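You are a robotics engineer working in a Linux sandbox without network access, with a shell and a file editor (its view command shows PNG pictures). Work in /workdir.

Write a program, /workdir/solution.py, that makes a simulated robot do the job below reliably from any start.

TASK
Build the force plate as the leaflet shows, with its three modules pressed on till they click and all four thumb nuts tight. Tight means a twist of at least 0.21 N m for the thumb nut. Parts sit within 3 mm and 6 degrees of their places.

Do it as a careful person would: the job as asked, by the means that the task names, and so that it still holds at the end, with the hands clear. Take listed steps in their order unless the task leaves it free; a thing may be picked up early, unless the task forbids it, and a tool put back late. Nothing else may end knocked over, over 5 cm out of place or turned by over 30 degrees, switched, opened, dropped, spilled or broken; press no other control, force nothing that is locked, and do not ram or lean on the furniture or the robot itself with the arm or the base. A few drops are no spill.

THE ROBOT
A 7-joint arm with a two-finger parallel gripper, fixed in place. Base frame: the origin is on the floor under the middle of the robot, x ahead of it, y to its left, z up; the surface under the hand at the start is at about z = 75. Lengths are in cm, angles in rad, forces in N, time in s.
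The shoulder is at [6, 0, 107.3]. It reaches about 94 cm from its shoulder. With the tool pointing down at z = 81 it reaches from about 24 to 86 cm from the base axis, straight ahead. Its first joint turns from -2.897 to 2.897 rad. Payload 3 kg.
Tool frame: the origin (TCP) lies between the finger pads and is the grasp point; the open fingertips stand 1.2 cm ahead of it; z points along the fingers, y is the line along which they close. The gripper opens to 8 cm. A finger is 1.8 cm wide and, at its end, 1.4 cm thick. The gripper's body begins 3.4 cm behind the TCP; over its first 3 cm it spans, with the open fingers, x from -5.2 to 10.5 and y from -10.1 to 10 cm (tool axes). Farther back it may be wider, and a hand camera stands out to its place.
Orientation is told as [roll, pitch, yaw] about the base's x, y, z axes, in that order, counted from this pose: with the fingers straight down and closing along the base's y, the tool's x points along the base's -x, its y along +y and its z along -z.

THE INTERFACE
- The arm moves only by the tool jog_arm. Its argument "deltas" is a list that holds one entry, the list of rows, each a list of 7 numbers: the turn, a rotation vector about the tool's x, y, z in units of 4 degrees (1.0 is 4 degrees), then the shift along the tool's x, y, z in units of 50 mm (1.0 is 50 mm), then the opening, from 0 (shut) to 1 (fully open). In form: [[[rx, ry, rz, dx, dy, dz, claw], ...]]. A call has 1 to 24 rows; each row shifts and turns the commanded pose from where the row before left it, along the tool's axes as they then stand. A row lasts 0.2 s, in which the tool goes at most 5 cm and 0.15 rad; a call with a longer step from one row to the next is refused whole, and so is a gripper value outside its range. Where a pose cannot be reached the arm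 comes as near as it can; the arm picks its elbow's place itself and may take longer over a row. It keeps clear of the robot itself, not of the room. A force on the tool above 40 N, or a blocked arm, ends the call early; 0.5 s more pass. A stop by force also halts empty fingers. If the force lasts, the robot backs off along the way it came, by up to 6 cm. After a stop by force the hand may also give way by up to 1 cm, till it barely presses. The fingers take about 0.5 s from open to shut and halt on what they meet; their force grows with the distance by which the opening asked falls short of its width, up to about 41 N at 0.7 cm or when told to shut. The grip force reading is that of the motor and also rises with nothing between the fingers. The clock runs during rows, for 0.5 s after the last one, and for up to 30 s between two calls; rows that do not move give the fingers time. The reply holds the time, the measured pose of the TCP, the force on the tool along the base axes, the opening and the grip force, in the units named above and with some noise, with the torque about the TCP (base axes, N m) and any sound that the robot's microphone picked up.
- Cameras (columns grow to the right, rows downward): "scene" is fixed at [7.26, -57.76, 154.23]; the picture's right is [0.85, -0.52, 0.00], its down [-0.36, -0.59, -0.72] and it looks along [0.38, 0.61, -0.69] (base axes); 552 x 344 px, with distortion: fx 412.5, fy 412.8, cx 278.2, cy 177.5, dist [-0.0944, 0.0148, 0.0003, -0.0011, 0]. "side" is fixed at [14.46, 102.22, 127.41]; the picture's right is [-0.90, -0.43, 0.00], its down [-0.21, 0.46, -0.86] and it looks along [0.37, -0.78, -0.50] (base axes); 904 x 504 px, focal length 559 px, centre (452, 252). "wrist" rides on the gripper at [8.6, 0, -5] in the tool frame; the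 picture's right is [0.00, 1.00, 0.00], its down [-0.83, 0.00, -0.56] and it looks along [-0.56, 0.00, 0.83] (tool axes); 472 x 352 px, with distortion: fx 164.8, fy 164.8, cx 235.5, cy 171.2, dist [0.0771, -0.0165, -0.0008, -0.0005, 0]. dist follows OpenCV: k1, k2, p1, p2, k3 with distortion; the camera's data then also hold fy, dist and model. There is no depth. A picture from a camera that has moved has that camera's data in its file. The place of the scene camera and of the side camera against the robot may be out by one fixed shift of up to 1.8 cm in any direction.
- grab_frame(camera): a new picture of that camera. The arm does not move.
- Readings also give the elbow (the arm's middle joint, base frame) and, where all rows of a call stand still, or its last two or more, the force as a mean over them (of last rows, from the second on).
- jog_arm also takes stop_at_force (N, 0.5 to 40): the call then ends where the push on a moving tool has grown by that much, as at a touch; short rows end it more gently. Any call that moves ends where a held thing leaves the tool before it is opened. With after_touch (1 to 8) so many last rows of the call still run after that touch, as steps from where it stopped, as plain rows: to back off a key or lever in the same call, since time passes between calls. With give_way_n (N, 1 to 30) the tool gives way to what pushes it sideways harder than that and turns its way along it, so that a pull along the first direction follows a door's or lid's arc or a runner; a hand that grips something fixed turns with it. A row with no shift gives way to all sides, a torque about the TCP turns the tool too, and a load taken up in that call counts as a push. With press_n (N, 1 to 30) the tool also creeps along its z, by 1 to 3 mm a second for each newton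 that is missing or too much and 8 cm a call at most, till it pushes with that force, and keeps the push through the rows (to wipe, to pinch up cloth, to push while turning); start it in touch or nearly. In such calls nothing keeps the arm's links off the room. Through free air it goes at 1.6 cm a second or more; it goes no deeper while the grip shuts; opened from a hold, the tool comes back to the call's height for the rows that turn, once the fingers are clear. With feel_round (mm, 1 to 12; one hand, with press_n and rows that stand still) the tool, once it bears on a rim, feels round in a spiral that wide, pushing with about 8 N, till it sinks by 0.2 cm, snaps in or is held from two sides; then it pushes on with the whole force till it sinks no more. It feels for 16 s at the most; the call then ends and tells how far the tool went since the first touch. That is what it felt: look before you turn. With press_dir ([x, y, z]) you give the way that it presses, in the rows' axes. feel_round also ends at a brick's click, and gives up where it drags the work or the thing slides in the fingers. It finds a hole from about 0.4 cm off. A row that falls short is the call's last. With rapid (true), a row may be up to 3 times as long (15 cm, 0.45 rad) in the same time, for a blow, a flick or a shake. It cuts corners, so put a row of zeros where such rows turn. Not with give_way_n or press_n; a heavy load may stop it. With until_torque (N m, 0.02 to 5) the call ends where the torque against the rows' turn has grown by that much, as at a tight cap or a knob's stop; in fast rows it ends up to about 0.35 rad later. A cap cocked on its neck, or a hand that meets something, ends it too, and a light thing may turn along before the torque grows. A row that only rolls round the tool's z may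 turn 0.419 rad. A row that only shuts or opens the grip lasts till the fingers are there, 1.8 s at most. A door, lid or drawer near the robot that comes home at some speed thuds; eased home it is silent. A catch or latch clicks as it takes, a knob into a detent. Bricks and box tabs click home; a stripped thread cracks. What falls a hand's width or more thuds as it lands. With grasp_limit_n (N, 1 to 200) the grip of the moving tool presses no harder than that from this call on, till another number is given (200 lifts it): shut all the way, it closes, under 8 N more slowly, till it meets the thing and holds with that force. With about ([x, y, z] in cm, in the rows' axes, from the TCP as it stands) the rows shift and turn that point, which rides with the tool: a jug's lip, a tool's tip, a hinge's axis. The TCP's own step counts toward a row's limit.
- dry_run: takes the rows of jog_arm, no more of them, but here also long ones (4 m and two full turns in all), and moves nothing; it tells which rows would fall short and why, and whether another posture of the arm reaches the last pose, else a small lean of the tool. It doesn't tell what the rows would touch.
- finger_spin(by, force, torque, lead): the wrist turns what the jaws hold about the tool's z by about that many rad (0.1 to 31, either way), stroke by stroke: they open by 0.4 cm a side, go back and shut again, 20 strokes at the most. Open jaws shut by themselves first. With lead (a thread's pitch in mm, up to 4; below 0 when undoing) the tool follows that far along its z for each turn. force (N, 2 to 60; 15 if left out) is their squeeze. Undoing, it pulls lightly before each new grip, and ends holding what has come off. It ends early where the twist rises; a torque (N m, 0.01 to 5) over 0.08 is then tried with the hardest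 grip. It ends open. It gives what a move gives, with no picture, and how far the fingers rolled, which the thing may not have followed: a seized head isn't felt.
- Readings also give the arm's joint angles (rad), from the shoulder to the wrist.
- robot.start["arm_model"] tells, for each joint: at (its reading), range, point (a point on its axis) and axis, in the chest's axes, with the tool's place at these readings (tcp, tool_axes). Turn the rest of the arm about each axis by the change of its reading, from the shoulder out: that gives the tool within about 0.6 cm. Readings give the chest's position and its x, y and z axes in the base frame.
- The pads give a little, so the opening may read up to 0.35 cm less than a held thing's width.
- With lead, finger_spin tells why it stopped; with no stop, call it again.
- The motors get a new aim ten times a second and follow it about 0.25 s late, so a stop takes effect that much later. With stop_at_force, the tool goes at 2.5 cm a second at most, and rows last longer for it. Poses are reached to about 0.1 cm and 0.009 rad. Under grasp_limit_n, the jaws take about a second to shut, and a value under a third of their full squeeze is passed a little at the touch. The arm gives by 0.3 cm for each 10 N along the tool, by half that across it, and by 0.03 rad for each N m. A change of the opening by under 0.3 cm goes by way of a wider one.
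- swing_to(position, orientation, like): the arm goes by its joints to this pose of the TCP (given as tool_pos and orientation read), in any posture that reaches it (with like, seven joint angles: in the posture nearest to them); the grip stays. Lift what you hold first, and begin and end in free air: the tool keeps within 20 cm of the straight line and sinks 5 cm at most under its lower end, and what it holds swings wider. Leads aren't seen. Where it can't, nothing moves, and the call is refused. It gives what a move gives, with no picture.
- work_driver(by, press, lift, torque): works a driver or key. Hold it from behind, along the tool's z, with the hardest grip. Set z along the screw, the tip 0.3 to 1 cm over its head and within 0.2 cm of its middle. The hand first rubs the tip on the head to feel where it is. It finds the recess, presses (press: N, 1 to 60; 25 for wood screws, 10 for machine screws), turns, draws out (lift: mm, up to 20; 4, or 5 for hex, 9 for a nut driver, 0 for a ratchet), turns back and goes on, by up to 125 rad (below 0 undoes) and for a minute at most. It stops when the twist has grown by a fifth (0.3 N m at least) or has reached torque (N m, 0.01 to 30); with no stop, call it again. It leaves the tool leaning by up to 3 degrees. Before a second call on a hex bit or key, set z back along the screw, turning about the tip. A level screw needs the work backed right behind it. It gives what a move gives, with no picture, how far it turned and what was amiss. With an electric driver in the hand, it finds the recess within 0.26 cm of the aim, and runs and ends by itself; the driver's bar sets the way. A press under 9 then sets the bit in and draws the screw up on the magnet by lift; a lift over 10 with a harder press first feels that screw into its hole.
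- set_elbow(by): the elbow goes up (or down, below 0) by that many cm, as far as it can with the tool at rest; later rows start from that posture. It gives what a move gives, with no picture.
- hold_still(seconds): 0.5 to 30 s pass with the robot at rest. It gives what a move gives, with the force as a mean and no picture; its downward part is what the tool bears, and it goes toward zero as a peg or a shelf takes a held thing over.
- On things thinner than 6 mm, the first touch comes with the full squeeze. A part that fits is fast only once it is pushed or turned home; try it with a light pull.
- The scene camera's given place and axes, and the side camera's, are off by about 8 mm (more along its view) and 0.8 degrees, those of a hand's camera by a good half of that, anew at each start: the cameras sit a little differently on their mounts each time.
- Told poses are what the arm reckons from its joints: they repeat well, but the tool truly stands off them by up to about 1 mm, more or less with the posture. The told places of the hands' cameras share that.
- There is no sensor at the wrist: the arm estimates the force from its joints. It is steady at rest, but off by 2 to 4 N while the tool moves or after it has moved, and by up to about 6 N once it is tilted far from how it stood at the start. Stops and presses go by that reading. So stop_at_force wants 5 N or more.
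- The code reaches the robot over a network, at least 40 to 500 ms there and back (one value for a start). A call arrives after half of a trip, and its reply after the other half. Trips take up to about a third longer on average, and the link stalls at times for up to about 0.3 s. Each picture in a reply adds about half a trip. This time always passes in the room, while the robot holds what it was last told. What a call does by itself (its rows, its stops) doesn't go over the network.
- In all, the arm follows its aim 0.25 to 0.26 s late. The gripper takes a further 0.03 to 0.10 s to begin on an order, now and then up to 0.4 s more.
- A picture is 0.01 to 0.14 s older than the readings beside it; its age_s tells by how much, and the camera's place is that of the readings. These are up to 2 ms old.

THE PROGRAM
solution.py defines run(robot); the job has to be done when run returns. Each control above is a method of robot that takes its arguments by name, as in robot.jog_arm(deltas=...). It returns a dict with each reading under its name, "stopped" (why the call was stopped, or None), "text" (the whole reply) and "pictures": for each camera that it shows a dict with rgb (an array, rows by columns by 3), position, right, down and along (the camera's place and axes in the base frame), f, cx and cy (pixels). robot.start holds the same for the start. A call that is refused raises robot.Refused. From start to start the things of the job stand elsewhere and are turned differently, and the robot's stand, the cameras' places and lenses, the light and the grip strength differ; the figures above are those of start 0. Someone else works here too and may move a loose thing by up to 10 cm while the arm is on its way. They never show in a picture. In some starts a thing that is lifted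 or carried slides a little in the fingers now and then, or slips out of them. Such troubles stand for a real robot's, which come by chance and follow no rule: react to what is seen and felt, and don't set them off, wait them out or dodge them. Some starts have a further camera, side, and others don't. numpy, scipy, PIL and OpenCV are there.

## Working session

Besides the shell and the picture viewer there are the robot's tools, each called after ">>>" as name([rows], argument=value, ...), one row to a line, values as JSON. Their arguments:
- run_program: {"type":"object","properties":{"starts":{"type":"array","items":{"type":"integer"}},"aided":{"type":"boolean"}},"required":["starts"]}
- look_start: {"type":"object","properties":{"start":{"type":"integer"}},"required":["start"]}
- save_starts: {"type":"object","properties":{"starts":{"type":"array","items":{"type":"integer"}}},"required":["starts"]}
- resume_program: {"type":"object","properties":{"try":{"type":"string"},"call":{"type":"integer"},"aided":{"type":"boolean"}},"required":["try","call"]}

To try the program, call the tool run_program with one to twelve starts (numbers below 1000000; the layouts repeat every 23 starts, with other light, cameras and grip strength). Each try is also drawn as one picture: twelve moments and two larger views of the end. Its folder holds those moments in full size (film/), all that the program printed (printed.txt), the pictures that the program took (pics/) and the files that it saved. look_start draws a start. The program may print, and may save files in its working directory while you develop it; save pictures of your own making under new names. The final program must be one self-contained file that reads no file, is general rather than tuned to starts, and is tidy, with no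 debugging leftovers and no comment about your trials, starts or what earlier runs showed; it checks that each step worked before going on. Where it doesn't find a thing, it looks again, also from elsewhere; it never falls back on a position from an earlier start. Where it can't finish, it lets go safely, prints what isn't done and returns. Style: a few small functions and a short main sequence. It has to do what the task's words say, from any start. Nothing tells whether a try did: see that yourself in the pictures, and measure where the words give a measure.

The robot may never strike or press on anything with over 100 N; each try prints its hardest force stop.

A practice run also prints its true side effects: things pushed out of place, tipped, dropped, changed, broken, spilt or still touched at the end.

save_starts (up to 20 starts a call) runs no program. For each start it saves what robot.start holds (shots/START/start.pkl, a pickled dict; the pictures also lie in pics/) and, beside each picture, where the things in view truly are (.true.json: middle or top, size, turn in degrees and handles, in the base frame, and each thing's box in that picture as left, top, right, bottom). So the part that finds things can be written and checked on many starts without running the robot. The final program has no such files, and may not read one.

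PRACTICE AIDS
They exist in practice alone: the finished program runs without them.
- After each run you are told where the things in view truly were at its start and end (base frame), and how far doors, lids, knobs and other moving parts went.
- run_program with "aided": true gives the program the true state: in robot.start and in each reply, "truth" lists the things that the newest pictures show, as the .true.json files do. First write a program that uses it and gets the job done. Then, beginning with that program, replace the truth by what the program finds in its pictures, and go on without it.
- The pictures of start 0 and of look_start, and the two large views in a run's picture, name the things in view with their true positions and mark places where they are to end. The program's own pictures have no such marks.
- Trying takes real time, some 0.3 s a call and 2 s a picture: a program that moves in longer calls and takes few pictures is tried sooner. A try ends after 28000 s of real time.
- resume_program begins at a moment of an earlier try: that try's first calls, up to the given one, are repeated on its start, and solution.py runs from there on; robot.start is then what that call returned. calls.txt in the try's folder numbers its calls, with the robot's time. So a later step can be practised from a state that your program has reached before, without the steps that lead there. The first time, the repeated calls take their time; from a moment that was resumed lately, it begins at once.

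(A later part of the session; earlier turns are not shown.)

```bash
cd /workdir; cat src/p2.py
```

```text
# ---------------------------------------------------------------- planning

SHOULDER = np.array([6.0, 0.0, 107.3])
DOWN = turn(y=180)
CRUISE = TABLE + 14             # the least height at which the empty hand travels
SKYLINE = TABLE + 5.2           # no loose part stands higher
LEANS = range(-30, 51, 10)      # how far the hand can lean over the table, about its closing line
TWISTS = (-90, 180)             # the easy range of the hand's heading against the arm's
DETOUR = 8                      # the cost of setting a part down to take it anew, the first time
BARRED = 1000                   # the cost of a pose that must not be taken


def to_polar(tool):
    """Azimuth, radius and height about the shoulder, twist, and two angles of lean."""
    spoke = tool[:2, 3] - SHOULDER[:2]
    local = turn(z=-heading(spoke)) @ tool
    lean = swing((0, 0, -1), local[:3, 2])
    twist = heading(-(turn(*-lean) @ local)[:, 0])
    return np.array([heading(spoke), norm(spoke), tool[2, 3], (twist + 135) % 360 - 135, *lean[:2]])


def from_polar(azimuth, radius, z, twist=0.0, lean_x=0.0, lean_y=0.0):
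    place = shift(*SHOULDER[:2]) @ turn(z=azimuth) @ shift(radius, 0, z)
    return place @ turn(lean_x, lean_y) @ turn(z=twist) @ DOWN


@lru_cache(maxsize=None)
def hand_boxes(gap):
    """Centres and half sizes of boxes round the fingers (the first six), gripper, camera and wrist."""
    spans = [((-0.9, side * gap / 2, back), (0.9, side * (gap / 2 + thickness), front))
             for back, front, thickness in ((-0.6, 1.2, 1.4), (-1.5, -0.6, 2.0), (-3.4, -1.5, 2.6))
             for side in (-1, 1)]
    spans += [((-2.1, -10.1, -6), (2.1, 10.1, -3.4)), ((-3.1, -10.3, -10), (3.1, 10.3, -6)),
              ((-5.3, -1.7, -7.8), (-2, 1.7, -4.4)), ((7.4, -1.8, -7), (10.3, 1.8, -4.6)),
              ((2, -1.8, -10.5), (11, 1.8, -6)), ((-4.6, -4.6, -16), (4.6, 4.6, -10)),
              ((-6.5, -6.5, -29), (6.5, 6.5, -15))]
    return np.mean(spans, axis=1), np.ptp(spans, axis=1) / 2


def distances(points, pose, boxes):
    """How far each point is from the nearest of the boxes; below zero if it is inside."""
    beyond = abs(apply(inv(pose), points)[:, None] - boxes[0]) - boxes[1]
    return (norm(beyond.clip(0), axis=2) + beyond.max(2).clip(None, 0)).min(1)


def lows(pose, boxes):
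    """The height of each box's lowest corner."""
    return apply(pose, boxes[0])[:, 2] - boxes[1] @ abs(pose[2, :3])


def headroom(pose, boxes, solids):
    """How far the boxes are above the loose parts, and above the solid points under or beside them."""
    reach = norm(boxes[1] @ abs(pose[:2, :3].T), axis=1) + 2
    near = norm((solids[:, None] - apply(pose, boxes[0]))[..., :2], axis=2) < reach
    return (lows(pose, boxes) - (solids[:, 2:] * near).max(0, initial=SKYLINE)).min()


def tip_height(tool, opening):
    return tool[2, 3] - abs(tool[2, :3]) @ (0.9, opening / 2 + 1, 1.2)


def crowding(clutter, tool, opening):
    """The cost of bringing the hand down to this pose among loose things."""
    room = np.min([distances(clutter, shift(z=z) @ tool, hand_boxes(opening)) for z in (0, 1.5)], axis=0)
    lack = np.sort((0.7 - room).clip(0) ** 2)
    return lack.sum() + 8 * lack[-4:].sum()


def strain(tool):
    """The cost of a pose that stretches or folds the arm, or winds the wrist up."""
    line = apply(tool, (0, 0, -20.7)) - SHOULDER
    along = line @ tool[:3, 2]
    wrist = along, np.sqrt(line @ line - along ** 2) - 8.8
    stretch, wound = norm(wrist), abs(to_polar(tool)[3] - np.mean(TWISTS))
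    if not 21 < stretch < 71.6 or wound > 162:
        return BARRED
    bend = heading(wrist) - 12 - np.degrees(np.arccos((stretch ** 2 + 39.3 ** 2 - 32.7 ** 2) / (78.6 * stretch)))
    return (0.3 * max(stretch - 68, 0) ** 2 + 0.1 * max(28 - stretch, 0) ** 2
            + 0.005 * max(5 - bend, 0) ** 2 + (wound / 140) ** 6 + BARRED * (bend < -28))


def droop(tool):
    """The cost of a lean that may bring the end of the forearm down on the work."""
    return 1.5 * max(norm(to_polar(tool)[4:] - (0, 10)) - 48, 0)


def surface(shape, pose):
    """Points on the tops of the prisms, at most about 1 cm apart."""
    points = []
    for prism in (prism for prism in shape if not prism.mark):
        if prism.smooth:
            points.append(prism.corners[:prism.sides:2])
        else:
            low, high = prism.corners.min(0), prism.corners.max(0)
            xs, ys = (np.linspace(low[k], high[k], int(high[k] - low[k]) + 2) for k in (0, 1))
            points.append(list(product(xs, ys, [high[2]])))
    return apply(pose, np.vstack(points))


@dataclass
class Grasp:
    kind: Kind
    tool: np.ndarray            # where the tool takes the part
    held: np.ndarray            # the part's pose in the tool's frame
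    width: float
    opening: float
    cost: float


def is_upright(kind, pose):
    return pose[2, 2] > (0.5 if kind is DECK else 0.9)


def closing_lines(kind, pose):
    """(cost, point, direction, width) for each way of closing the fingers on a part at this pose."""
    if is_upright(kind, pose):
        return [(0.3 * rank, apply(pose, (x, 0, z)), (pose @ spin @ turn(z=line))[:3, 0], width)
                for rank, (x, z, line, width) in enumerate(kind.grips) for spin in kind.spins]
    lines = []
    for axis in (1, 2) if kind.round else (0, 1, 2):
        point, width = kind.bounds[0][0], np.ptp(kind.corners[:, axis])
        if kind.slender and axis == 1:
            point, width = (0, 0, kind.grips[0][1]), kind.grips[0][3]
        ways = np.outer((1, -1), pose[:3, axis])
        if pose[2, 2] < -0.9:
            ways = [(pose @ spin)[:3, axis] for spin in kind.spins]
        if abs(pose[2, axis]) < 0.6 and width < 6:
            lines += [(3 * kind.round * (axis == 2), apply(pose, point), way, width) for way in ways]
    return lines


def grasps(kind, pose, floor):
    """The ways to take a part that rests at this pose on a surface of this height, plainest first.

    A lean about the closing line stays in the grip. A skew across it, a yaw, or a place to one
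    side of the part is taken up by the part as the fingers shut.
    """
    def cost(line, lean, skew, yaw, room, side):
        return line[0] + 0.08 * abs(lean) + 0.8 * abs(skew) + 0.25 * abs(yaw) + 1.5 * (1.6 - room) + 6 * abs(side)

    upright, top = is_upright(kind, pose), apply(pose, kind.corners)[:, 2].max()
    sides = (0,) if kind.slender and upright else (0, -1, 1)
    yaws = (0, -22, 22, -44, 44) if kind.slender and abs(pose[2, 2]) < 0.5 else (0,)
    styles = [style for line in closing_lines(kind, pose)
              for style in product([line], LEANS, range(-24, 25, 4), yaws if line[3] < 2 else (0,), (1.6, 0.8), sides)]
    for style in sorted(styles, key=lambda style: cost(*style)):
        (_, point, line, width), lean, skew, yaw, room, side = style
        square, across = np.eye(4), unit(np.cross(pose[:3, 2] if upright else (0, 0, 1), line))
        square[:3, :3] = np.transpose([across, line, np.cross(across, line)])
        tool, yawed = (shift(*point) @ turn(z=angle) @ square @ turn(y=lean) for angle in (0, yaw))
        needed = width + room + 0.04 * abs(skew) + 0.05 * abs(yaw)
        aslant, opening = yawed @ shift(y=side * (8 - needed) / 2) @ turn(x=skew), 8.0 if side else needed
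        lift = shift(z=max(floor + (0.15 if kind.slender else 0.3) - tip_height(aslant, opening), 0))
        bite = top - point[2] + 1.2 - lift[2, 3] - width / 2 * np.radians(abs(skew))
        if lift[2, 3] < (0.9 if upright else 1.3) and bite > 0.35:
            yield Grasp(kind, lift @ aslant, inv(lift @ tool) @ pose, width, opening, cost(*style))


def route(start, goal, widest):
    """Tool poses from the start round the shoulder, within a radius, to the goal."""
    stops = np.repeat([to_polar(start), to_polar(goal)], 2, axis=0)
    stops[1:3, 1] = stops[1:3, 1].clip(None, widest)
    poses = []
    for a, b in zip(stops, stops[1:]):
        azimuth, radius, z, twist, *lean = b - a
        length = norm([np.radians(azimuth) * max(a[1], b[1]), radius, z])
        count = int(np.ceil(max(length / 4, norm([azimuth + twist, *lean]) / 7.5) - 0.05))
        poses += [from_polar(*state) for state in np.linspace(a, b, count + 1)[1:]]
    return [start, *poses[:-1], goal]


def arched(poses, heights):
    """The route in one arch: straight up, over these least heights, and straight down at its end."""
    z = np.r_[poses[0][2, 3], heights, poses[-1][2, 3]]
    z = np.minimum(np.maximum.accumulate(z), np.maximum.accumulate(z[::-1])[::-1])
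    poses = [shift(z=height - pose[2, 3]) @ pose for pose, height in zip([poses[0], *poses, poses[-1]], z)]
    return [pose for last, pose in zip(poses, poses[1:]) if not np.allclose(last, pose)] or poses[-1:]


# ---------------------------------------------------------------- moving

class Setback(Exception):
    """A step went wrong and may be tried again."""


class Moved(Setback):
    """Somebody has moved the part."""


class Cramped(Setback):
    """The fingers cannot take the part where it lies."""


class Missing(Exception):
    """A part is nowhere to be seen."""


class Arm:
    def __init__(self, robot):
        self.robot = robot
        self.reading = robot.start
        self.aim = self.tool        # the commanded pose, about which the tool hunts a little
        self.opening = 8.0
        self.load = None            # the grasp of what is in the hand
        self.sounds = ""

    @property
    def tool(self):
        rotation = Rotation.from_euler("xyz", self.reading["orientation"]).as_rotvec(degrees=True)
        return shift(*self.reading["tool_pos"]) @ turn(*rotation) @ DOWN

    @property
    def gap(self):
        return self.reading["finger_gap"]

    @property
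    def twist(self):
        return to_polar(self.aim)[3]

    @property
    def other_twist(self):
        return self.twist + (90 if self.twist < np.mean(TWISTS) else -90)

    def rows(self, steps):
        return [[[float(value) for value in (*step[3:] / 4, *step[:3] / 5, self.opening / 8)] for step in steps]]

    def jog(self, steps, **options):
        """Run steps in the tool's axes; tell why they were stopped, if they were."""
        for first in range(0, len(steps), 24):
            self.reading = self.robot.jog_arm(deltas=self.rows(steps[first:first + 24]), **options)
            self.sounds += str(self.reading.get("heard", ""))
            for step in steps[first:first + 24]:
                self.aim = self.aim @ nudge(step)
            error, stopped = step_between(self.aim, self.tool), self.reading["stopped"]
            astray = stopped or norm(error[:3]) > 0.25 or norm(error[3:]) > 1.5
            self.aim = self.tool if astray else self.aim @ nudge(0.25 * error)
            if self.load and (self.gap < self.load.width - 0.55 or "left the tool" in str(stopped)):
                self.load = None
                raise Setback("it slipped out of the fingers")
            if any(key.startswith("out of reach") for key in self.reading):
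                raise Setback("the arm has come to the end of its reach")
            if stopped:
                break
        return stopped

    def take_posture(self, reading):
        """Go by the joints to the pose and the posture of an earlier reading."""
        self.reading = self.robot.swing_to(position=reading["tool_pos"], orientation=reading["orientation"],
                                           like=reading["joint angles"])
        self.aim = self.tool

    def follow(self, poses, speed=24.0, **options):
        steps, start = [], self.aim
        for goal in poses:
            whole = step_between(start, goal)
            count = int(max(norm(whole[:3]) / (0.2 * speed), norm(whole[3:]) / 8.4)) + 1
            steps += [step_between(nudge(whole * k / count), nudge(whole * (k + 1) / count)) for k in range(count)]
            start = goal
        return self.jog(steps, **options)

    def can_follow(self, poses):
        poses = [self.aim] + poses[::-(len(poses) // 24 + 1)][::-1]
        steps = [step_between(a, b) for a, b in zip(poses, poses[1:])]
        return "would fall short" not in self.robot.dry_run(deltas=self.rows(steps))

    def rise(self, height, speed=10):
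        self.follow([shift(z=height) @ self.aim], speed)

    def lower(self, goal, force, speed=2.5):
        """Go down to the goal unless something is in the way; how far it stayed short."""
        self.follow([goal], speed, stop_at_force=force)
        return self.tool[2, 3] - goal[2, 3]

    def set_opening(self, opening):
        self.opening = min(opening, 8.0)
        return self.jog(np.zeros((1, 6)))

    def release(self):
        self.load = None
        self.set_opening(self.gap + 0.9)
        self.rise(5)

    def press(self, force, steps=np.zeros((4, 6)), **options):
        """Push straight down with this force, then ease the push off; the tool's height at its deepest."""
        self.jog(steps, press_n=force, press_dir=(-self.tool[2, :3]).tolist(), **options)
        deepest = self.tool
        if not self.reading["stopped"]:
            if force > 10:
                return self.press(8)
            self.rise(0.03 * force)
        self.aim[2, 3] = deepest[2, 3]
        return deepest[2, 3]

    def twist_to(self, twist, sink=0.0, stride=23.5, **options):
        """Roll about the tool's own axis, sinking by so much for each full turn."""
        angle = self.twist - twist
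        count = int(abs(angle) / stride) + 1
        return self.jog(np.tile([0, 0, sink * angle / 360, 0, 0, angle], (count, 1)) / count, **options)
```

```bash
cd /workdir; sed -n '1,178p;241,300p' src/p4.py
```

```text
def approach(bench, kind, view, pose, goal):
    """Bring the open hand over a part and look again: (grasp, whether it leads straight to the goal)."""
    for _ in range(2):
        for grasp, direct in plan(bench, kind, view, pose, goal)[:30]:
            bench.arm.opening = grasp.opening
            if bench.travel(shift(z=4.5) @ grasp.tool, [grasp.tool]):
                break
        else:
            raise Cramped("it is out of reach")
        close = bench.picture()
        former, pose = pose, (refit if kind is DECK else fit)([view, close], kind, pose, kind.play)[1]
        if overlap(close, kind, pose) < 0.5 and fit([close], kind, pose, [0.03] * 6, reaches=(2,))[0] < 0.45:
            if any(norm(former[:3, 3] - point) < 1 for point in bench.unseen):
                return grasp, direct
            bench.unseen.append(former[:3, 3])
            raise Moved("it is not seen where it was")
        if norm(swing(former[:3, 2], pose[:3, 2])) < 4:
            break
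    grasp.tool[:3, 3] = apply(pose @ inv(former), grasp.tool[:3, 3])
    return grasp, direct


def take(arm, grasp):
    if arm.lower(grasp.tool, 10) > 0.5:
        raise Cramped("something is in the way of the fingers")
    if arm.set_opening(0) or not -0.4 < arm.gap - grasp.width < 0.8:
        arm.set_opening(grasp.opening)
        arm.follow([grasp.tool, shift(z=4.5) @ grasp.tool], speed=6)
        raise Cramped("the fingers did not get a good hold")
    x, _, z = step_between(arm.tool, grasp.tool)[:3]
    grasp.held = shift(x, 0, z) @ grasp.held
    arm.load = grasp
    arm.rise(5, speed=6)


def shove(bench, kind, view, pose):
    """Gently push a part that cannot be taken where it lies into the open."""
    arm = bench.arm
    arm.opening = 0
    for start, end in shoves(bench, kind, view, pose)[:20]:
        if bench.travel(shift(z=4.5) @ start, [start, end]):
            if arm.lower(start, 8) < 0.5:
                arm.follow([end], speed=2.5, stop_at_force=10)
            return arm.rise(5)


def in_hand(view, grasp):
    """The pose of the held part in the tool's frame. It may have slid down, and the deck may sag."""
    kind, expected = grasp.kind, view.tool @ grasp.held
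    play = (1, 1, 1, 5, 5, 3) if kind is DECK else (0.05, 0.05, 0.3, 0.3, 0.3, 0.3)
    support, pose = max((fit([view], kind, shift(z=-slide) @ expected, play) for slide in (0, 0.5)), key=FIRST)
    if support < (0.12 if kind.slender else 0.25):
        raise Setback("it does not sit well in the fingers")
    if kind is not DECK:
        slide = (expected - pose)[2, 3]
        pose = shift(z=-slide * (slide > 0.25 and support > 0.8 and not kind.slender)) @ expected
    return inv(view.tool) @ pose


def carry(bench, targets, height):
    """Bring the held part to this height above the first of the targets in reach, and tell which that is."""
    for _, target in targets:
        goal = target @ inv(bench.arm.load.held)
        if bench.travel(shift(z=height) @ goal, [goal]):
            return target
    raise Setback("its place is out of reach")


def set_down(bench):
    """Set the held part down on a free spot, so that it can be taken in a better way."""
    arm, grasp = bench.arm, bench.arm.load
    target = carry(bench, resting_poses(bench, grasp, bench.free_spot(), bench.solids()), 3)
    arm.lower(target @ inv(grasp.held), 7, speed=1.5)
    arm.release()
    bench.detour += DETOUR


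def put_back(bench):
    """Set down what is held, on a free spot or where it came from, and bring the hand up."""
    arm = bench.arm
    if arm.load and arm.load.kind is not DECK:
        with suppress(Setback):
            set_down(bench)
    if grasp := arm.load:
        bench.travel(shift(z=4.5) @ grasp.tool)
        arm.lower(shift(z=grasp.tool[2, 3] - arm.aim[2, 3]) @ arm.aim, 8)
    arm.release()
    arm.rise(max(CRUISE - arm.aim[2, 3], 0))


def line_up(bench, host, seat):
    """Hold the part just above its seat, going by a picture of both; the tool's pose when it is home."""
    grasp, view = bench.arm.load, bench.picture()
    grasp.held = in_hand(view, grasp)
    hidden = grasp.kind is DECK
    place = bench.base if hidden else bench.locate(view, host, [(grasp.kind, view.tool @ grasp.held)])
    goal = place @ seat @ inv(grasp.held)
    bench.arm.follow([shift(z=grasp.kind.entry + 0.4) @ goal], speed=5)
    return goal


def work_in(arm, kind, goal):
    """Lower the held part, feeling for its seat where it catches; how far it stays short of the goal."""
    short = arm.lower(goal, 7, speed=1.5)
    if short > 0.15:
        short = arm.press(9) - goal[2, 3]
    if short > (0.15 if kind.thread else 0.4 if kind.clicks else 0.25):
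        short = arm.press(10, feel_round=4) - goal[2, 3]
    if kind is DECK and short < 1:
        rocking = np.sin(np.outer(np.linspace(0, 2 * np.pi, 25), (2, 3, 0, 0, 0, 4))) * (0.15, 0.15, 0, 0, 0, 0.8)
        short = arm.press(8, np.diff(rocking, axis=0)) - goal[2, 3]
    if kind.clicks and short < kind.entry - 0.25:
        short = arm.press(24) - goal[2, 3]
    if kind.fenced and short < 0.25:
        arm.follow([shift(*(goal - arm.aim)[:2, 3] / 2) @ arm.aim])
    return short


def start_thread(bench):
    """Give the held nut its first part of a turn, so that it stays on its stud."""
    arm, solids = bench.arm, bench.solids()
    nut = shift(*(arm.aim @ arm.load.held)[:3, 3])
    poses = [nut @ shift(z=THREAD_PITCH * angle / 360) @ turn(z=angle) @ inv(nut) @ arm.aim
             for angle in range(-8, -190, -8)]
    arm.follow([arm.aim, *takewhile(lambda tool: bench.pose_cost(tool, NUT_OPENING, solids) < BARRED, poses)])


def put_in(bench, step):
    """Set the held part on its seat and let go of it."""
    arm, kind = bench.arm, step.kind
    targets = landings(bench, arm.load, bench.place_of(step) @ shift(z=kind.thread), bench.solids())
    seat = inv(bench.base @ HOSTS[step.host]) @ carry(bench, targets, kind.entry + 2.5)
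    arm.sounds = ""
    for _ in range(3):
        short = work_in(arm, kind, line_up(bench, step.host, seat))
        if short < (0.7 if kind.slender else 0.25) or "snap" in arm.sounds:
            if kind.thread:
                start_thread(bench)
            return arm.release()
        arm.rise(max(kind.entry + 2.5 - short, 1))
    raise Setback("it would not go in")


def standing_proud(bench, step, nearby=False):
    """How far above its seat the part is seen to sit, at its highest corner; infinite if it is not there."""
    kind, slack = step.kind, 0.03 if step.kind.round or step.kind.clicks else 0.3
    for stay in (nearby and kind is not DECK, False):
        pose = bench.place_of(step)
        if view := bench.picture() if stay else bench.look_at(pose[:3, 3], bench.arm.other_twist, 19, oblique=True):
            pose = bench.locate(view, step.host, [(kind, pose)]) @ step.seat
            support, found = max((fit([view], kind, pose @ shift(z=z), (slack, slack, 0.5, 0.7, 0.7, 3),
                                      others=bench.assembly(), reaches=(4, 3, 2)) for z in (0, 0.4, 0.8)), key=FIRST)
            errors = apply(inv(pose) @ found, kind.corners) - kind.corners
            *aside, height = errors.mean(0)
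            patch = view.label(kind.colour)[view.cover(kind.shape[:1], found)]
            present = support > 0.45 and (patch == 3).sum() > 0.18 * (patch > 0).sum()
            if present and norm(aside) < (0.24 if kind.fenced else 0.3) and height > -0.35:
                return errors[:, 2].max() if kind is DECK else height
    return np.inf


def press_home(bench, step):
    """Press a part into its seat with the shut fingers."""
    arm, solids = bench.arm, bench.solids()
    top = bench.place_of(step) @ shift(z=step.kind.corners[:, 2].max() + 1.2)
    tools = [top @ turn(z=yaw) @ DOWN for yaw in range(0, 360, 15)]
    tool = min(tools, key=lambda pose: bench.pose_cost(pose, 0, solids))
    arm.opening = 0
    if bench.travel(shift(z=2) @ tool, [tool]):
        arm.lower(tool, 7)
        for force in (28, 34) if step.kind.clicks else (10,):
            if "snap" not in arm.sounds:
                arm.press(force)
        arm.rise(5)
    arm.set_opening(8)

def is_on_seat(kind, pose, goal):
    x, y, z = (inv(goal) @ pose)[:3, 3]
    return pose[2, 2] > 0.99 and np.hypot(x, y) < (0.15 if kind.fenced else 0.3) and z < kind.perch


def fetch(bench, step, view, pose):
    """Take a part and put it in; False if it had to be set down on the way, to be taken anew."""
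    grasp, direct = approach(bench, step.kind, view, pose, bench.place_of(step))
    bench.tried.append(grasp.tool)
    take(bench.arm, grasp)
    if direct:
        put_in(bench, step)
    else:
        set_down(bench)
    return direct


def mount(bench, step):
    """Do one step of the leaflet, beginning anew whenever something goes wrong."""
    arm, kind = bench.arm, step.kind
    bench.detour, bench.tried, bench.unseen, balks = DETOUR, [], [], 0
    for attempt in range(20):
        try:
            over_seat = attempt and norm((arm.tool - bench.place_of(step))[:2, 3]) < 3 and not arm.load
            if attempt:
                put_back(bench)
                bench.places_to_look(kind).insert(0, np.r_[arm.tool[:2, 3], TABLE])
            if bench.base_lost or kind is DECK:
                bench.find_base()
            if over_seat and standing_proud(bench, step) < kind.perch:
                bench.hints[kind].pop(0)
                return make_fast(bench, step)
            view, pose = bench.find(kind)
            if balks > 1:
                balks = 0
                shove(bench, kind, view, pose)
            elif is_on_seat(kind, pose, bench.place_of(step)) or fetch(bench, step, view, pose):
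                return make_fast(bench, step)
        except Setback as trouble:
            print(f"{kind.name}: {trouble}; trying again")
            balks = balks + 1 if isinstance(trouble, Cramped) else 0
            if not isinstance(trouble, Moved):
                bench.fallen.add(kind)
    raise Setback(f"the {kind.name} could not be put in place")


def run(robot):
    bench = Bench(robot)
    try:
        bench.survey()
        for step in STEPS:
            mount(bench, step)
            bench.built.append(step)
        print("The force plate is built.")
    except (Setback, Missing, robot.Refused) as trouble:
        print(f"Stopped: {trouble}. Not done:", ", ".join(step.kind.name for step in STEPS[len(bench.built):]))
    with suppress(Setback, robot.Refused):
        put_back(bench)
```

```bash
cd /workdir; sed -n '855,905p' runs/041_start123/out.txt | cut -c1-210; cat dev/trace.py
```

```text
 #705 4  1131.1 [50.82, 30.55, 80.89] [-0.002, -0.002, -0.979] F [-5.1, -4.8, 0.0] T [0.11, -0.08, -0.46] g 2.89 21.9 q [-0.8, 2.2, 0.8, 0.7, 1.0]   (4.8s)
 #706 1  1132.7 [50.82, 30.55, 80.89] [-0.002, -0.004, -0.981] F [-1.4, -0.7, -1.9] T [0.09, -0.16, -0.36] g 3.76 0.1 q [-0.8, 2.2, 0.8, 0.7, 1.0]   (4.0s)
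 #707 PIC 125 (1.0s)
 #708 12  1136.2 [50.88, 30.6, 80.87] [0.003, 0.006, -2.529] F [-2.2, -0.9, -3.2] T [0.19, -0.25, -0.18] g 3.76 0.1 q [0.0, 2.2, -0.0, 0.5, -3.1]   (2.0s)
 #709 1  1137.2 [50.88, 30.61, 80.87] [0.003, 0.005, -2.537] F [-2.0, -0.1, -2.4] T [0.09, -0.19, -0.17] g 3.76 0.0 q [0.0, 2.2, -0.0, 0.5, -3.1]   (0.6s)
 #710 1  1138.3 [50.88, 30.61, 80.87] [0.001, 0.004, -2.539] F [-1.8, -0.5, -2.3] T [0.32, 0.02, -0.22] g 2.89 22.2 q [0.0, 2.2, -0.0, 0.5, -3.1]   (2.3s)
 #711 4  1140.0 [50.84, 30.5, 80.91] [0.0, 0.003, 2.162] F [-4.5, -2.3, -1.8] T [-0.06, -0.29, -0.08] g 2.89 22.3 q [-0.3, 2.2, 0.3, 0.5, -1.7]   (4.7s)
 #712 1  1141.2 [50.86, 30.63, 80.91] [0.002, 0.003, 2.168] F [-3.4, 1.9, -3.0] T [-0.07, -0.32, -0.1] g 3.76 0.1 q [-0.3, 2.2, 0.3, 0.5, -1.7]   (2.2s)
 #713 PIC 126 (0.9s)
 #714 3  1142.9 [50.89, 30.62, 84.89] [0.0, 0.003, 2.169] F [-2.1, -0.6, -3.1] T [0.28, -0.08, -0.27] g 3.76 0.1 q [-0.3, 2.2, 0.2, 0.6, -1.7]   (1.0s)
 #715 PIC 127 (1.0s)
HOST deck plate [0.74] [-0.07, -0.03, 0.0, -0.06, -0.01, 0.05]
PROUD thumb nut -0.04 [0.91, 0.44]
MOUNT 8 thumb nut t 1142.9 real 1922 call 715
EXAMINE thumb nut [31.1 11.  75.8] real 1922
 #716 dry  (0.5s)
 #717 10  1146.5 [31.87, 14.87, 88.27] [0.004, 0.522, 1.398] F [-2.0, 0.6, -1.3] T [0.07, -0.29, 0.07] g 7.98 0.1 q [-0.4, 2.8, -0.5, 1.0, -0.4]   (1.7s)
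 #718 PIC 128 (1.0s)
  ident [(0.76, [31.2, 11.0, 75.8])]
 #719 dry  (0.4s)
 #720 14  1150.9 [34.36, 9.82, 86.86] [0.004, -0.005, 2.793] F [-2.3, -0.3, -2.0] T [0.08, -0.22, -0.09] g 7.98 0.1 q [-1.0, 3.0, -0.7, 0.5, -2.0]   (1.9s)
 #721 PIC 129 (1.2s)
 #722 dry  (0.3s)
 #723 19  1156.2 [42.44, 20.87, 101.93] [-0.005, 0.0, 0.517] F [-0.7, 0.4, -2.8] T [0.21, -0.17, -0.22] g 7.98 0.0 q [-0.4, 2.6, -0.2, 0.9, 0.1]   (2.3s)
 #724 0 {'position': [42.45, 20.87, 101.94], 'orientation': [-0.003, -0.002, 0.52], 'like': [0.209, -0.337, 0.307, 2.557, 0.122, 0.908, -0.094]} 1158.3 [42.49, 20.91, 101.91] [0.0, -0.003, 0.522] F [-3.9, 1.9, 
 #725 dry  (0.2s)
 #726 19  1163.2 [34.22, 9.72, 86.94] [0.004, 0.002, 2.794] F [-1.6, 0.6, -2.6] T [-0.05, -0.14, -0.16] g 7.98 0.0 q [-0.4, 3.0, -0.3, 0.4, -2.2]   (2.5s)
 #727 PIC 130 (0.9s)
 #728 dry  (0.3s)
 #729 8  1166.1 [34.31, 12.08, 86.98] [0.005, 0.0, -2.793] F [-2.0, 1.9, -3.5] T [-0.11, -0.35, -0.13] g 7.98 0.1 q [-0.5, 3.0, -0.4, 0.4, -2.8]   (1.2s)
 #730 PIC 131 (0.9s)
STUDY thumb nut 4 score 0.77 [31.15, 10.99, 75.03] [0.0, 0.0, -25.3] low 0.03
FOUND thumb nut [31.15, 10.99, 75.03] [0.0, 0.0, -25.3]
APPROACH 8 thumb nut t 1166.1 real 1942 call 730
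PLAN thumb nut 109 cost 5.3 [23.6, 27.4, 76.5, 11.1, 0.0, 0.0] open 4.5 
 #731 dry  (4.8s)
 #732 24  1181.6 [31.19, 10.98, 89.09] [-0.003, -0.002, 0.686] F [-1.4, 0.6, -1.4] T [-0.05, -0.06, -0.27] g 4.48 0.1 q [-1.1, 3.0, -1.0, 0.8, 0.4]  {'out of reach, approached as far as the arm can': "row 23 (r
PRINT thumb nut: the arm has come to the end of its reach; trying again
PUT_BACK 8  t 1181.6 real 1957 call 732
 #733 1  1182.5 [31.18, 10.98, 89.08] [-0.003, 0.0, 0.688] F [-1.3, 0.4, -0.9] T [0.0, -0.07, -0.24] g 5.4 0.1 q [-1.1, 3.0, -1.0, 0.8, 0.4]   (0.5s)
 #734 3  1183.8 [31.18, 10.98, 94.03] [-0.003, -0.002, 0.688] F [-2.6, 1.0, -1.7] T [0.08, -0.4, -0.23] g 5.4 0.0 q [-0.9, 3.0, -0.9, 1.1, 0.3]   (0.7s)
 #735 1  1184.8 [31.19, 10.99, 94.02] [-0.003, 0.0, 0.688] F [-2.6, 0.9, -2.0] T [0.13, -0.38, -0.21] g 5.4 0.2 q [-0.9, 3.0, -0.9, 1.1, 0.3]   (0.5s)
EXAMINE thumb nut [31.2 11.  75. ] real 1959
 #736 dry  (0.3s)
 #737 5  1187.6 [42.52, 20.74, 101.88] [0.002, -0.004, 0.522] F [-3.6, -1.0, -2.0] T [0.21, -0.42, -0.16] g 7.98 0.1 q [-1.0, 2.5, -0.6, 1.0, 0.4]   (1.5s)
 #738 0 {'position': [42.45, 20.87, 101.94], 'orientation': [-0.003, -0.002, 0.52], 'like': [0.209, -0.337, 0.307, 2.557, 0.122, 0.908, -0.094]} 1190.7 [42.45, 20.83, 101.93] [-0.002, -0.003, 0.522] F [-1.2, -0
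 #739 dry  (0.2s)
 #740 6  1192.9 [34.22, 13.47, 88.27] [0.002, 0.527, 0.7] F [0.1, -1.1, -1.2] T [0.24, -0.05, -0.25] g 7.98 0.0 q [0.3, 2.6, -0.1, 1.1, -0.1]   (1.1s)
 #741 PIC 132 (0.9s)
  ident [(0.76, [31.1, 11.0, 75.8])]
 #742 dry  (0.3s)


import builtins, pickle, time, traceback
_out = open('out.txt', 'w', buffering=1); _pk = open('log.pkl', 'wb'); _N = [0, 0]; _T0 = time.time(); _tag = ['']
def log(*a): builtins.print(*a, file=_out)
def print(*a): builtins.print(*a); log('PRINT', *a)
def P(T): return '%s %s' % (T[:3, 3].round(2).tolist(), Rotation.from_matrix(T[:3, :3]).as_euler('xyz', degrees=True).round(1).tolist())
_STD = {'stopped','text','time_s','tool_pos','orientation','contact_force','torque','finger_gap','grip_force','joint angles','elbow',"joints allow a turn about the tool's z of",'chest position','chest axes','pictures','truth'}
class Spy:
    def __init__(s, r):
        s.r = r; s.start = r.start; s.Refused = r.Refused; s.truth = None
        if 'tool_pos' not in s.start: s.start = r.hold_still(seconds=.5)
        s.last = s.start
    def __getattr__(s, name):
        def call(**kw):
            t = time.time(); L = getattr(s.r, name)(**kw); d = kw.pop('deltas', [[]])[0]; _N[0] += 1; t = '(%.1fs)' % (time.time() - t); kw.pop('press_dir', 0)
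            if name == 'grab_frame':
                p = dict(L['pictures']['wrist']); p['png'] = cv2.imencode('.png', p.pop('rgb'))[1]; s.truth = L.get('truth')
                pickle.dump(('pic', s.last['finger_gap'], p, s.truth, _tag[0]), _pk); _pk.flush(); log(' #%d PIC' % _N[0], _N[1], t); _N[1] += 1
            elif name == 'dry_run':
                log(' #%d dry' % _N[0], str(L.get('would fall short', ''))[:150], t)
            else:
                s.last = L
                log(' #%d' % _N[0], len(d), kw or '', L['time_s'], L['tool_pos'], L['orientation'], 'F', L['contact_force'], 'T', L['torque'], 'g', L['finger_gap'], L['grip_force'], 'q', np.round(L['joint angles'], 1).tolist()[2:],
                    (L['stopped'] or '').split('; the comm')[0].replace('the force on the tool changed by as much as was asked', 'FORCE'), {k: v for k, v in L.items() if k not in _STD and not k.startswith(('stop', 'mean'))} or '', t)
            return L
        return call
def keep(*a): pickle.dump(a, _pk); _pk.flush()
def safe(f, *a, **k):
    try: f(*a, **k)
    except Exception as e: log('HOOK ERROR', repr(e))
def wrap(owner, name, after=None, before=None):
    f = owner[name] if isinstance(owner, dict) else getattr(owner, name)
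    def g(*a, **k):
        if before: safe(before, *a, **k)
        r = f(*a, **k)
        if after: safe(after, r, *a, **k)
        return r
    owner.__setitem__(name, g) if isinstance(owner, dict) else setattr(owner, name, g)
G = globals()
wrap(Bench, 'survey', lambda r, b: (log('SURVEY', P(b.base), step_between(np.eye(4), b.correction).round(2), b.table_tone), keep('survey', b.correction, b.table_tone, b.base, b.leaflet)))
wrap(G, 'find_leaflet', lambda r, *a: log('LEAFLET', r[0], P(r[1])))
wrap(Bench, 'scan', lambda r, b, o: keep('scan', b.top, b.bare), lambda b, o: (log('SCAN', o), _tag.__setitem__(0, 'scan')))
wrap(Bench, 'examine', lambda r, b, k, p, *a: log('FOUND', k.name, r and P(r[1])), lambda b, k, p, *a: (log('EXAMINE', k.name, np.round(p, 1), 'real %.0f' % (time.time() - _T0)), _tag.__setitem__(0, k.name)))
wrap(Bench, 'identify', lambda r, b, v, k, rad: rad < 30 and log('  ident', [(round(float(s), 2), apply(T, k.middle).round(1).tolist()) for s, T in r[:3]]))
wrap(G, 'plan', lambda r, b, k, v, T, g: (keep('plan', _N[1] - 1, k.name, T, b.bare, b.top), [log('PLAN', k.name, len(r), 'cost %.1f' % q.cost, to_polar(q.tool).round(1).tolist(), 'open', round(q.opening, 1), '' if st else 'STAGE') for q, st in r[:1]] or log('PLAN NONE', k.name)))

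def S(a, b): return step_between(a, b).round(2).tolist()
_fits = []
wrap(G, 'fit', lambda r, *a, **k: _fits.append(round(float(r[0]), 2)))
_clear = lambda *a, **k: _fits.clear()
wrap(G, 'in_hand', lambda r, v, g: (log('HELD', g.kind.name, 'sup', _fits[0], max(_fits), 'move', (r - g.held)[:3, 3].round(2).tolist(), S(inv(r), inv(g.held))[3:]), keep('held', _N[1] - 1, g.kind.name, g.held, r)), _clear)
_b0 = [0]
wrap(Bench, 'locate', lambda r, b, v, h, *a: (log('HOST', h.name, _fits, S(_b0[0] @ HOSTS[h], r)), keep('host', _N[1] - 1, h.name, r, len(b.built))), lambda b, *a: (_clear(), _b0.__setitem__(0, b.base)))
wrap(G, 'standing_proud', lambda r, b, s, **k: (log('PROUD', s.kind.name, round(r, 2), _fits[2:]), keep('proud', _N[1] - 1, len(b.built), b.base)))
wrap(G, 'study', lambda r, V, k, g, f: (log('STUDY', k.name, len(V), 'score %.2f' % r[0], P(r[1]), 'low %.2f' % (k.lowest(r[1]) - f)), keep('study', _N[1] - len(V), len(V), k.name, g, f, r)))
wrap(G, 'work_in', lambda r, a, k, g: log('WORKED', k.name, '%.2f' % r, S(g, a.tool)))
wrap(Arm, 'lower', lambda r, *a, **k: log('  short %.2f' % r))
for _n in ('mount', 'shove', 'approach', 'put_in', 'set_down', 'put_back', 'press_home', 'tighten', 'start_thread'):
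    wrap(G, _n, None, lambda b, *a, _n=_n: (log(_n.upper(), len(b.built), getattr(a[0], 'kind', a[0]).name if a else '', 't', b.arm.reading['time_s'], 'real %.0f' % (time.time() - _T0), 'call', _N[0]),
         _n == 'mount' and keep('state', _N[0], len(b.built), b.base, {k.name: list(v) for k, v in b.hints.items()})))
_run = run
def run(robot):
    try: _run(Spy(robot))
    except Exception: print(traceback.format_exc()[-900:])
    log('END real %.0f' % (time.time() - _T0))
```

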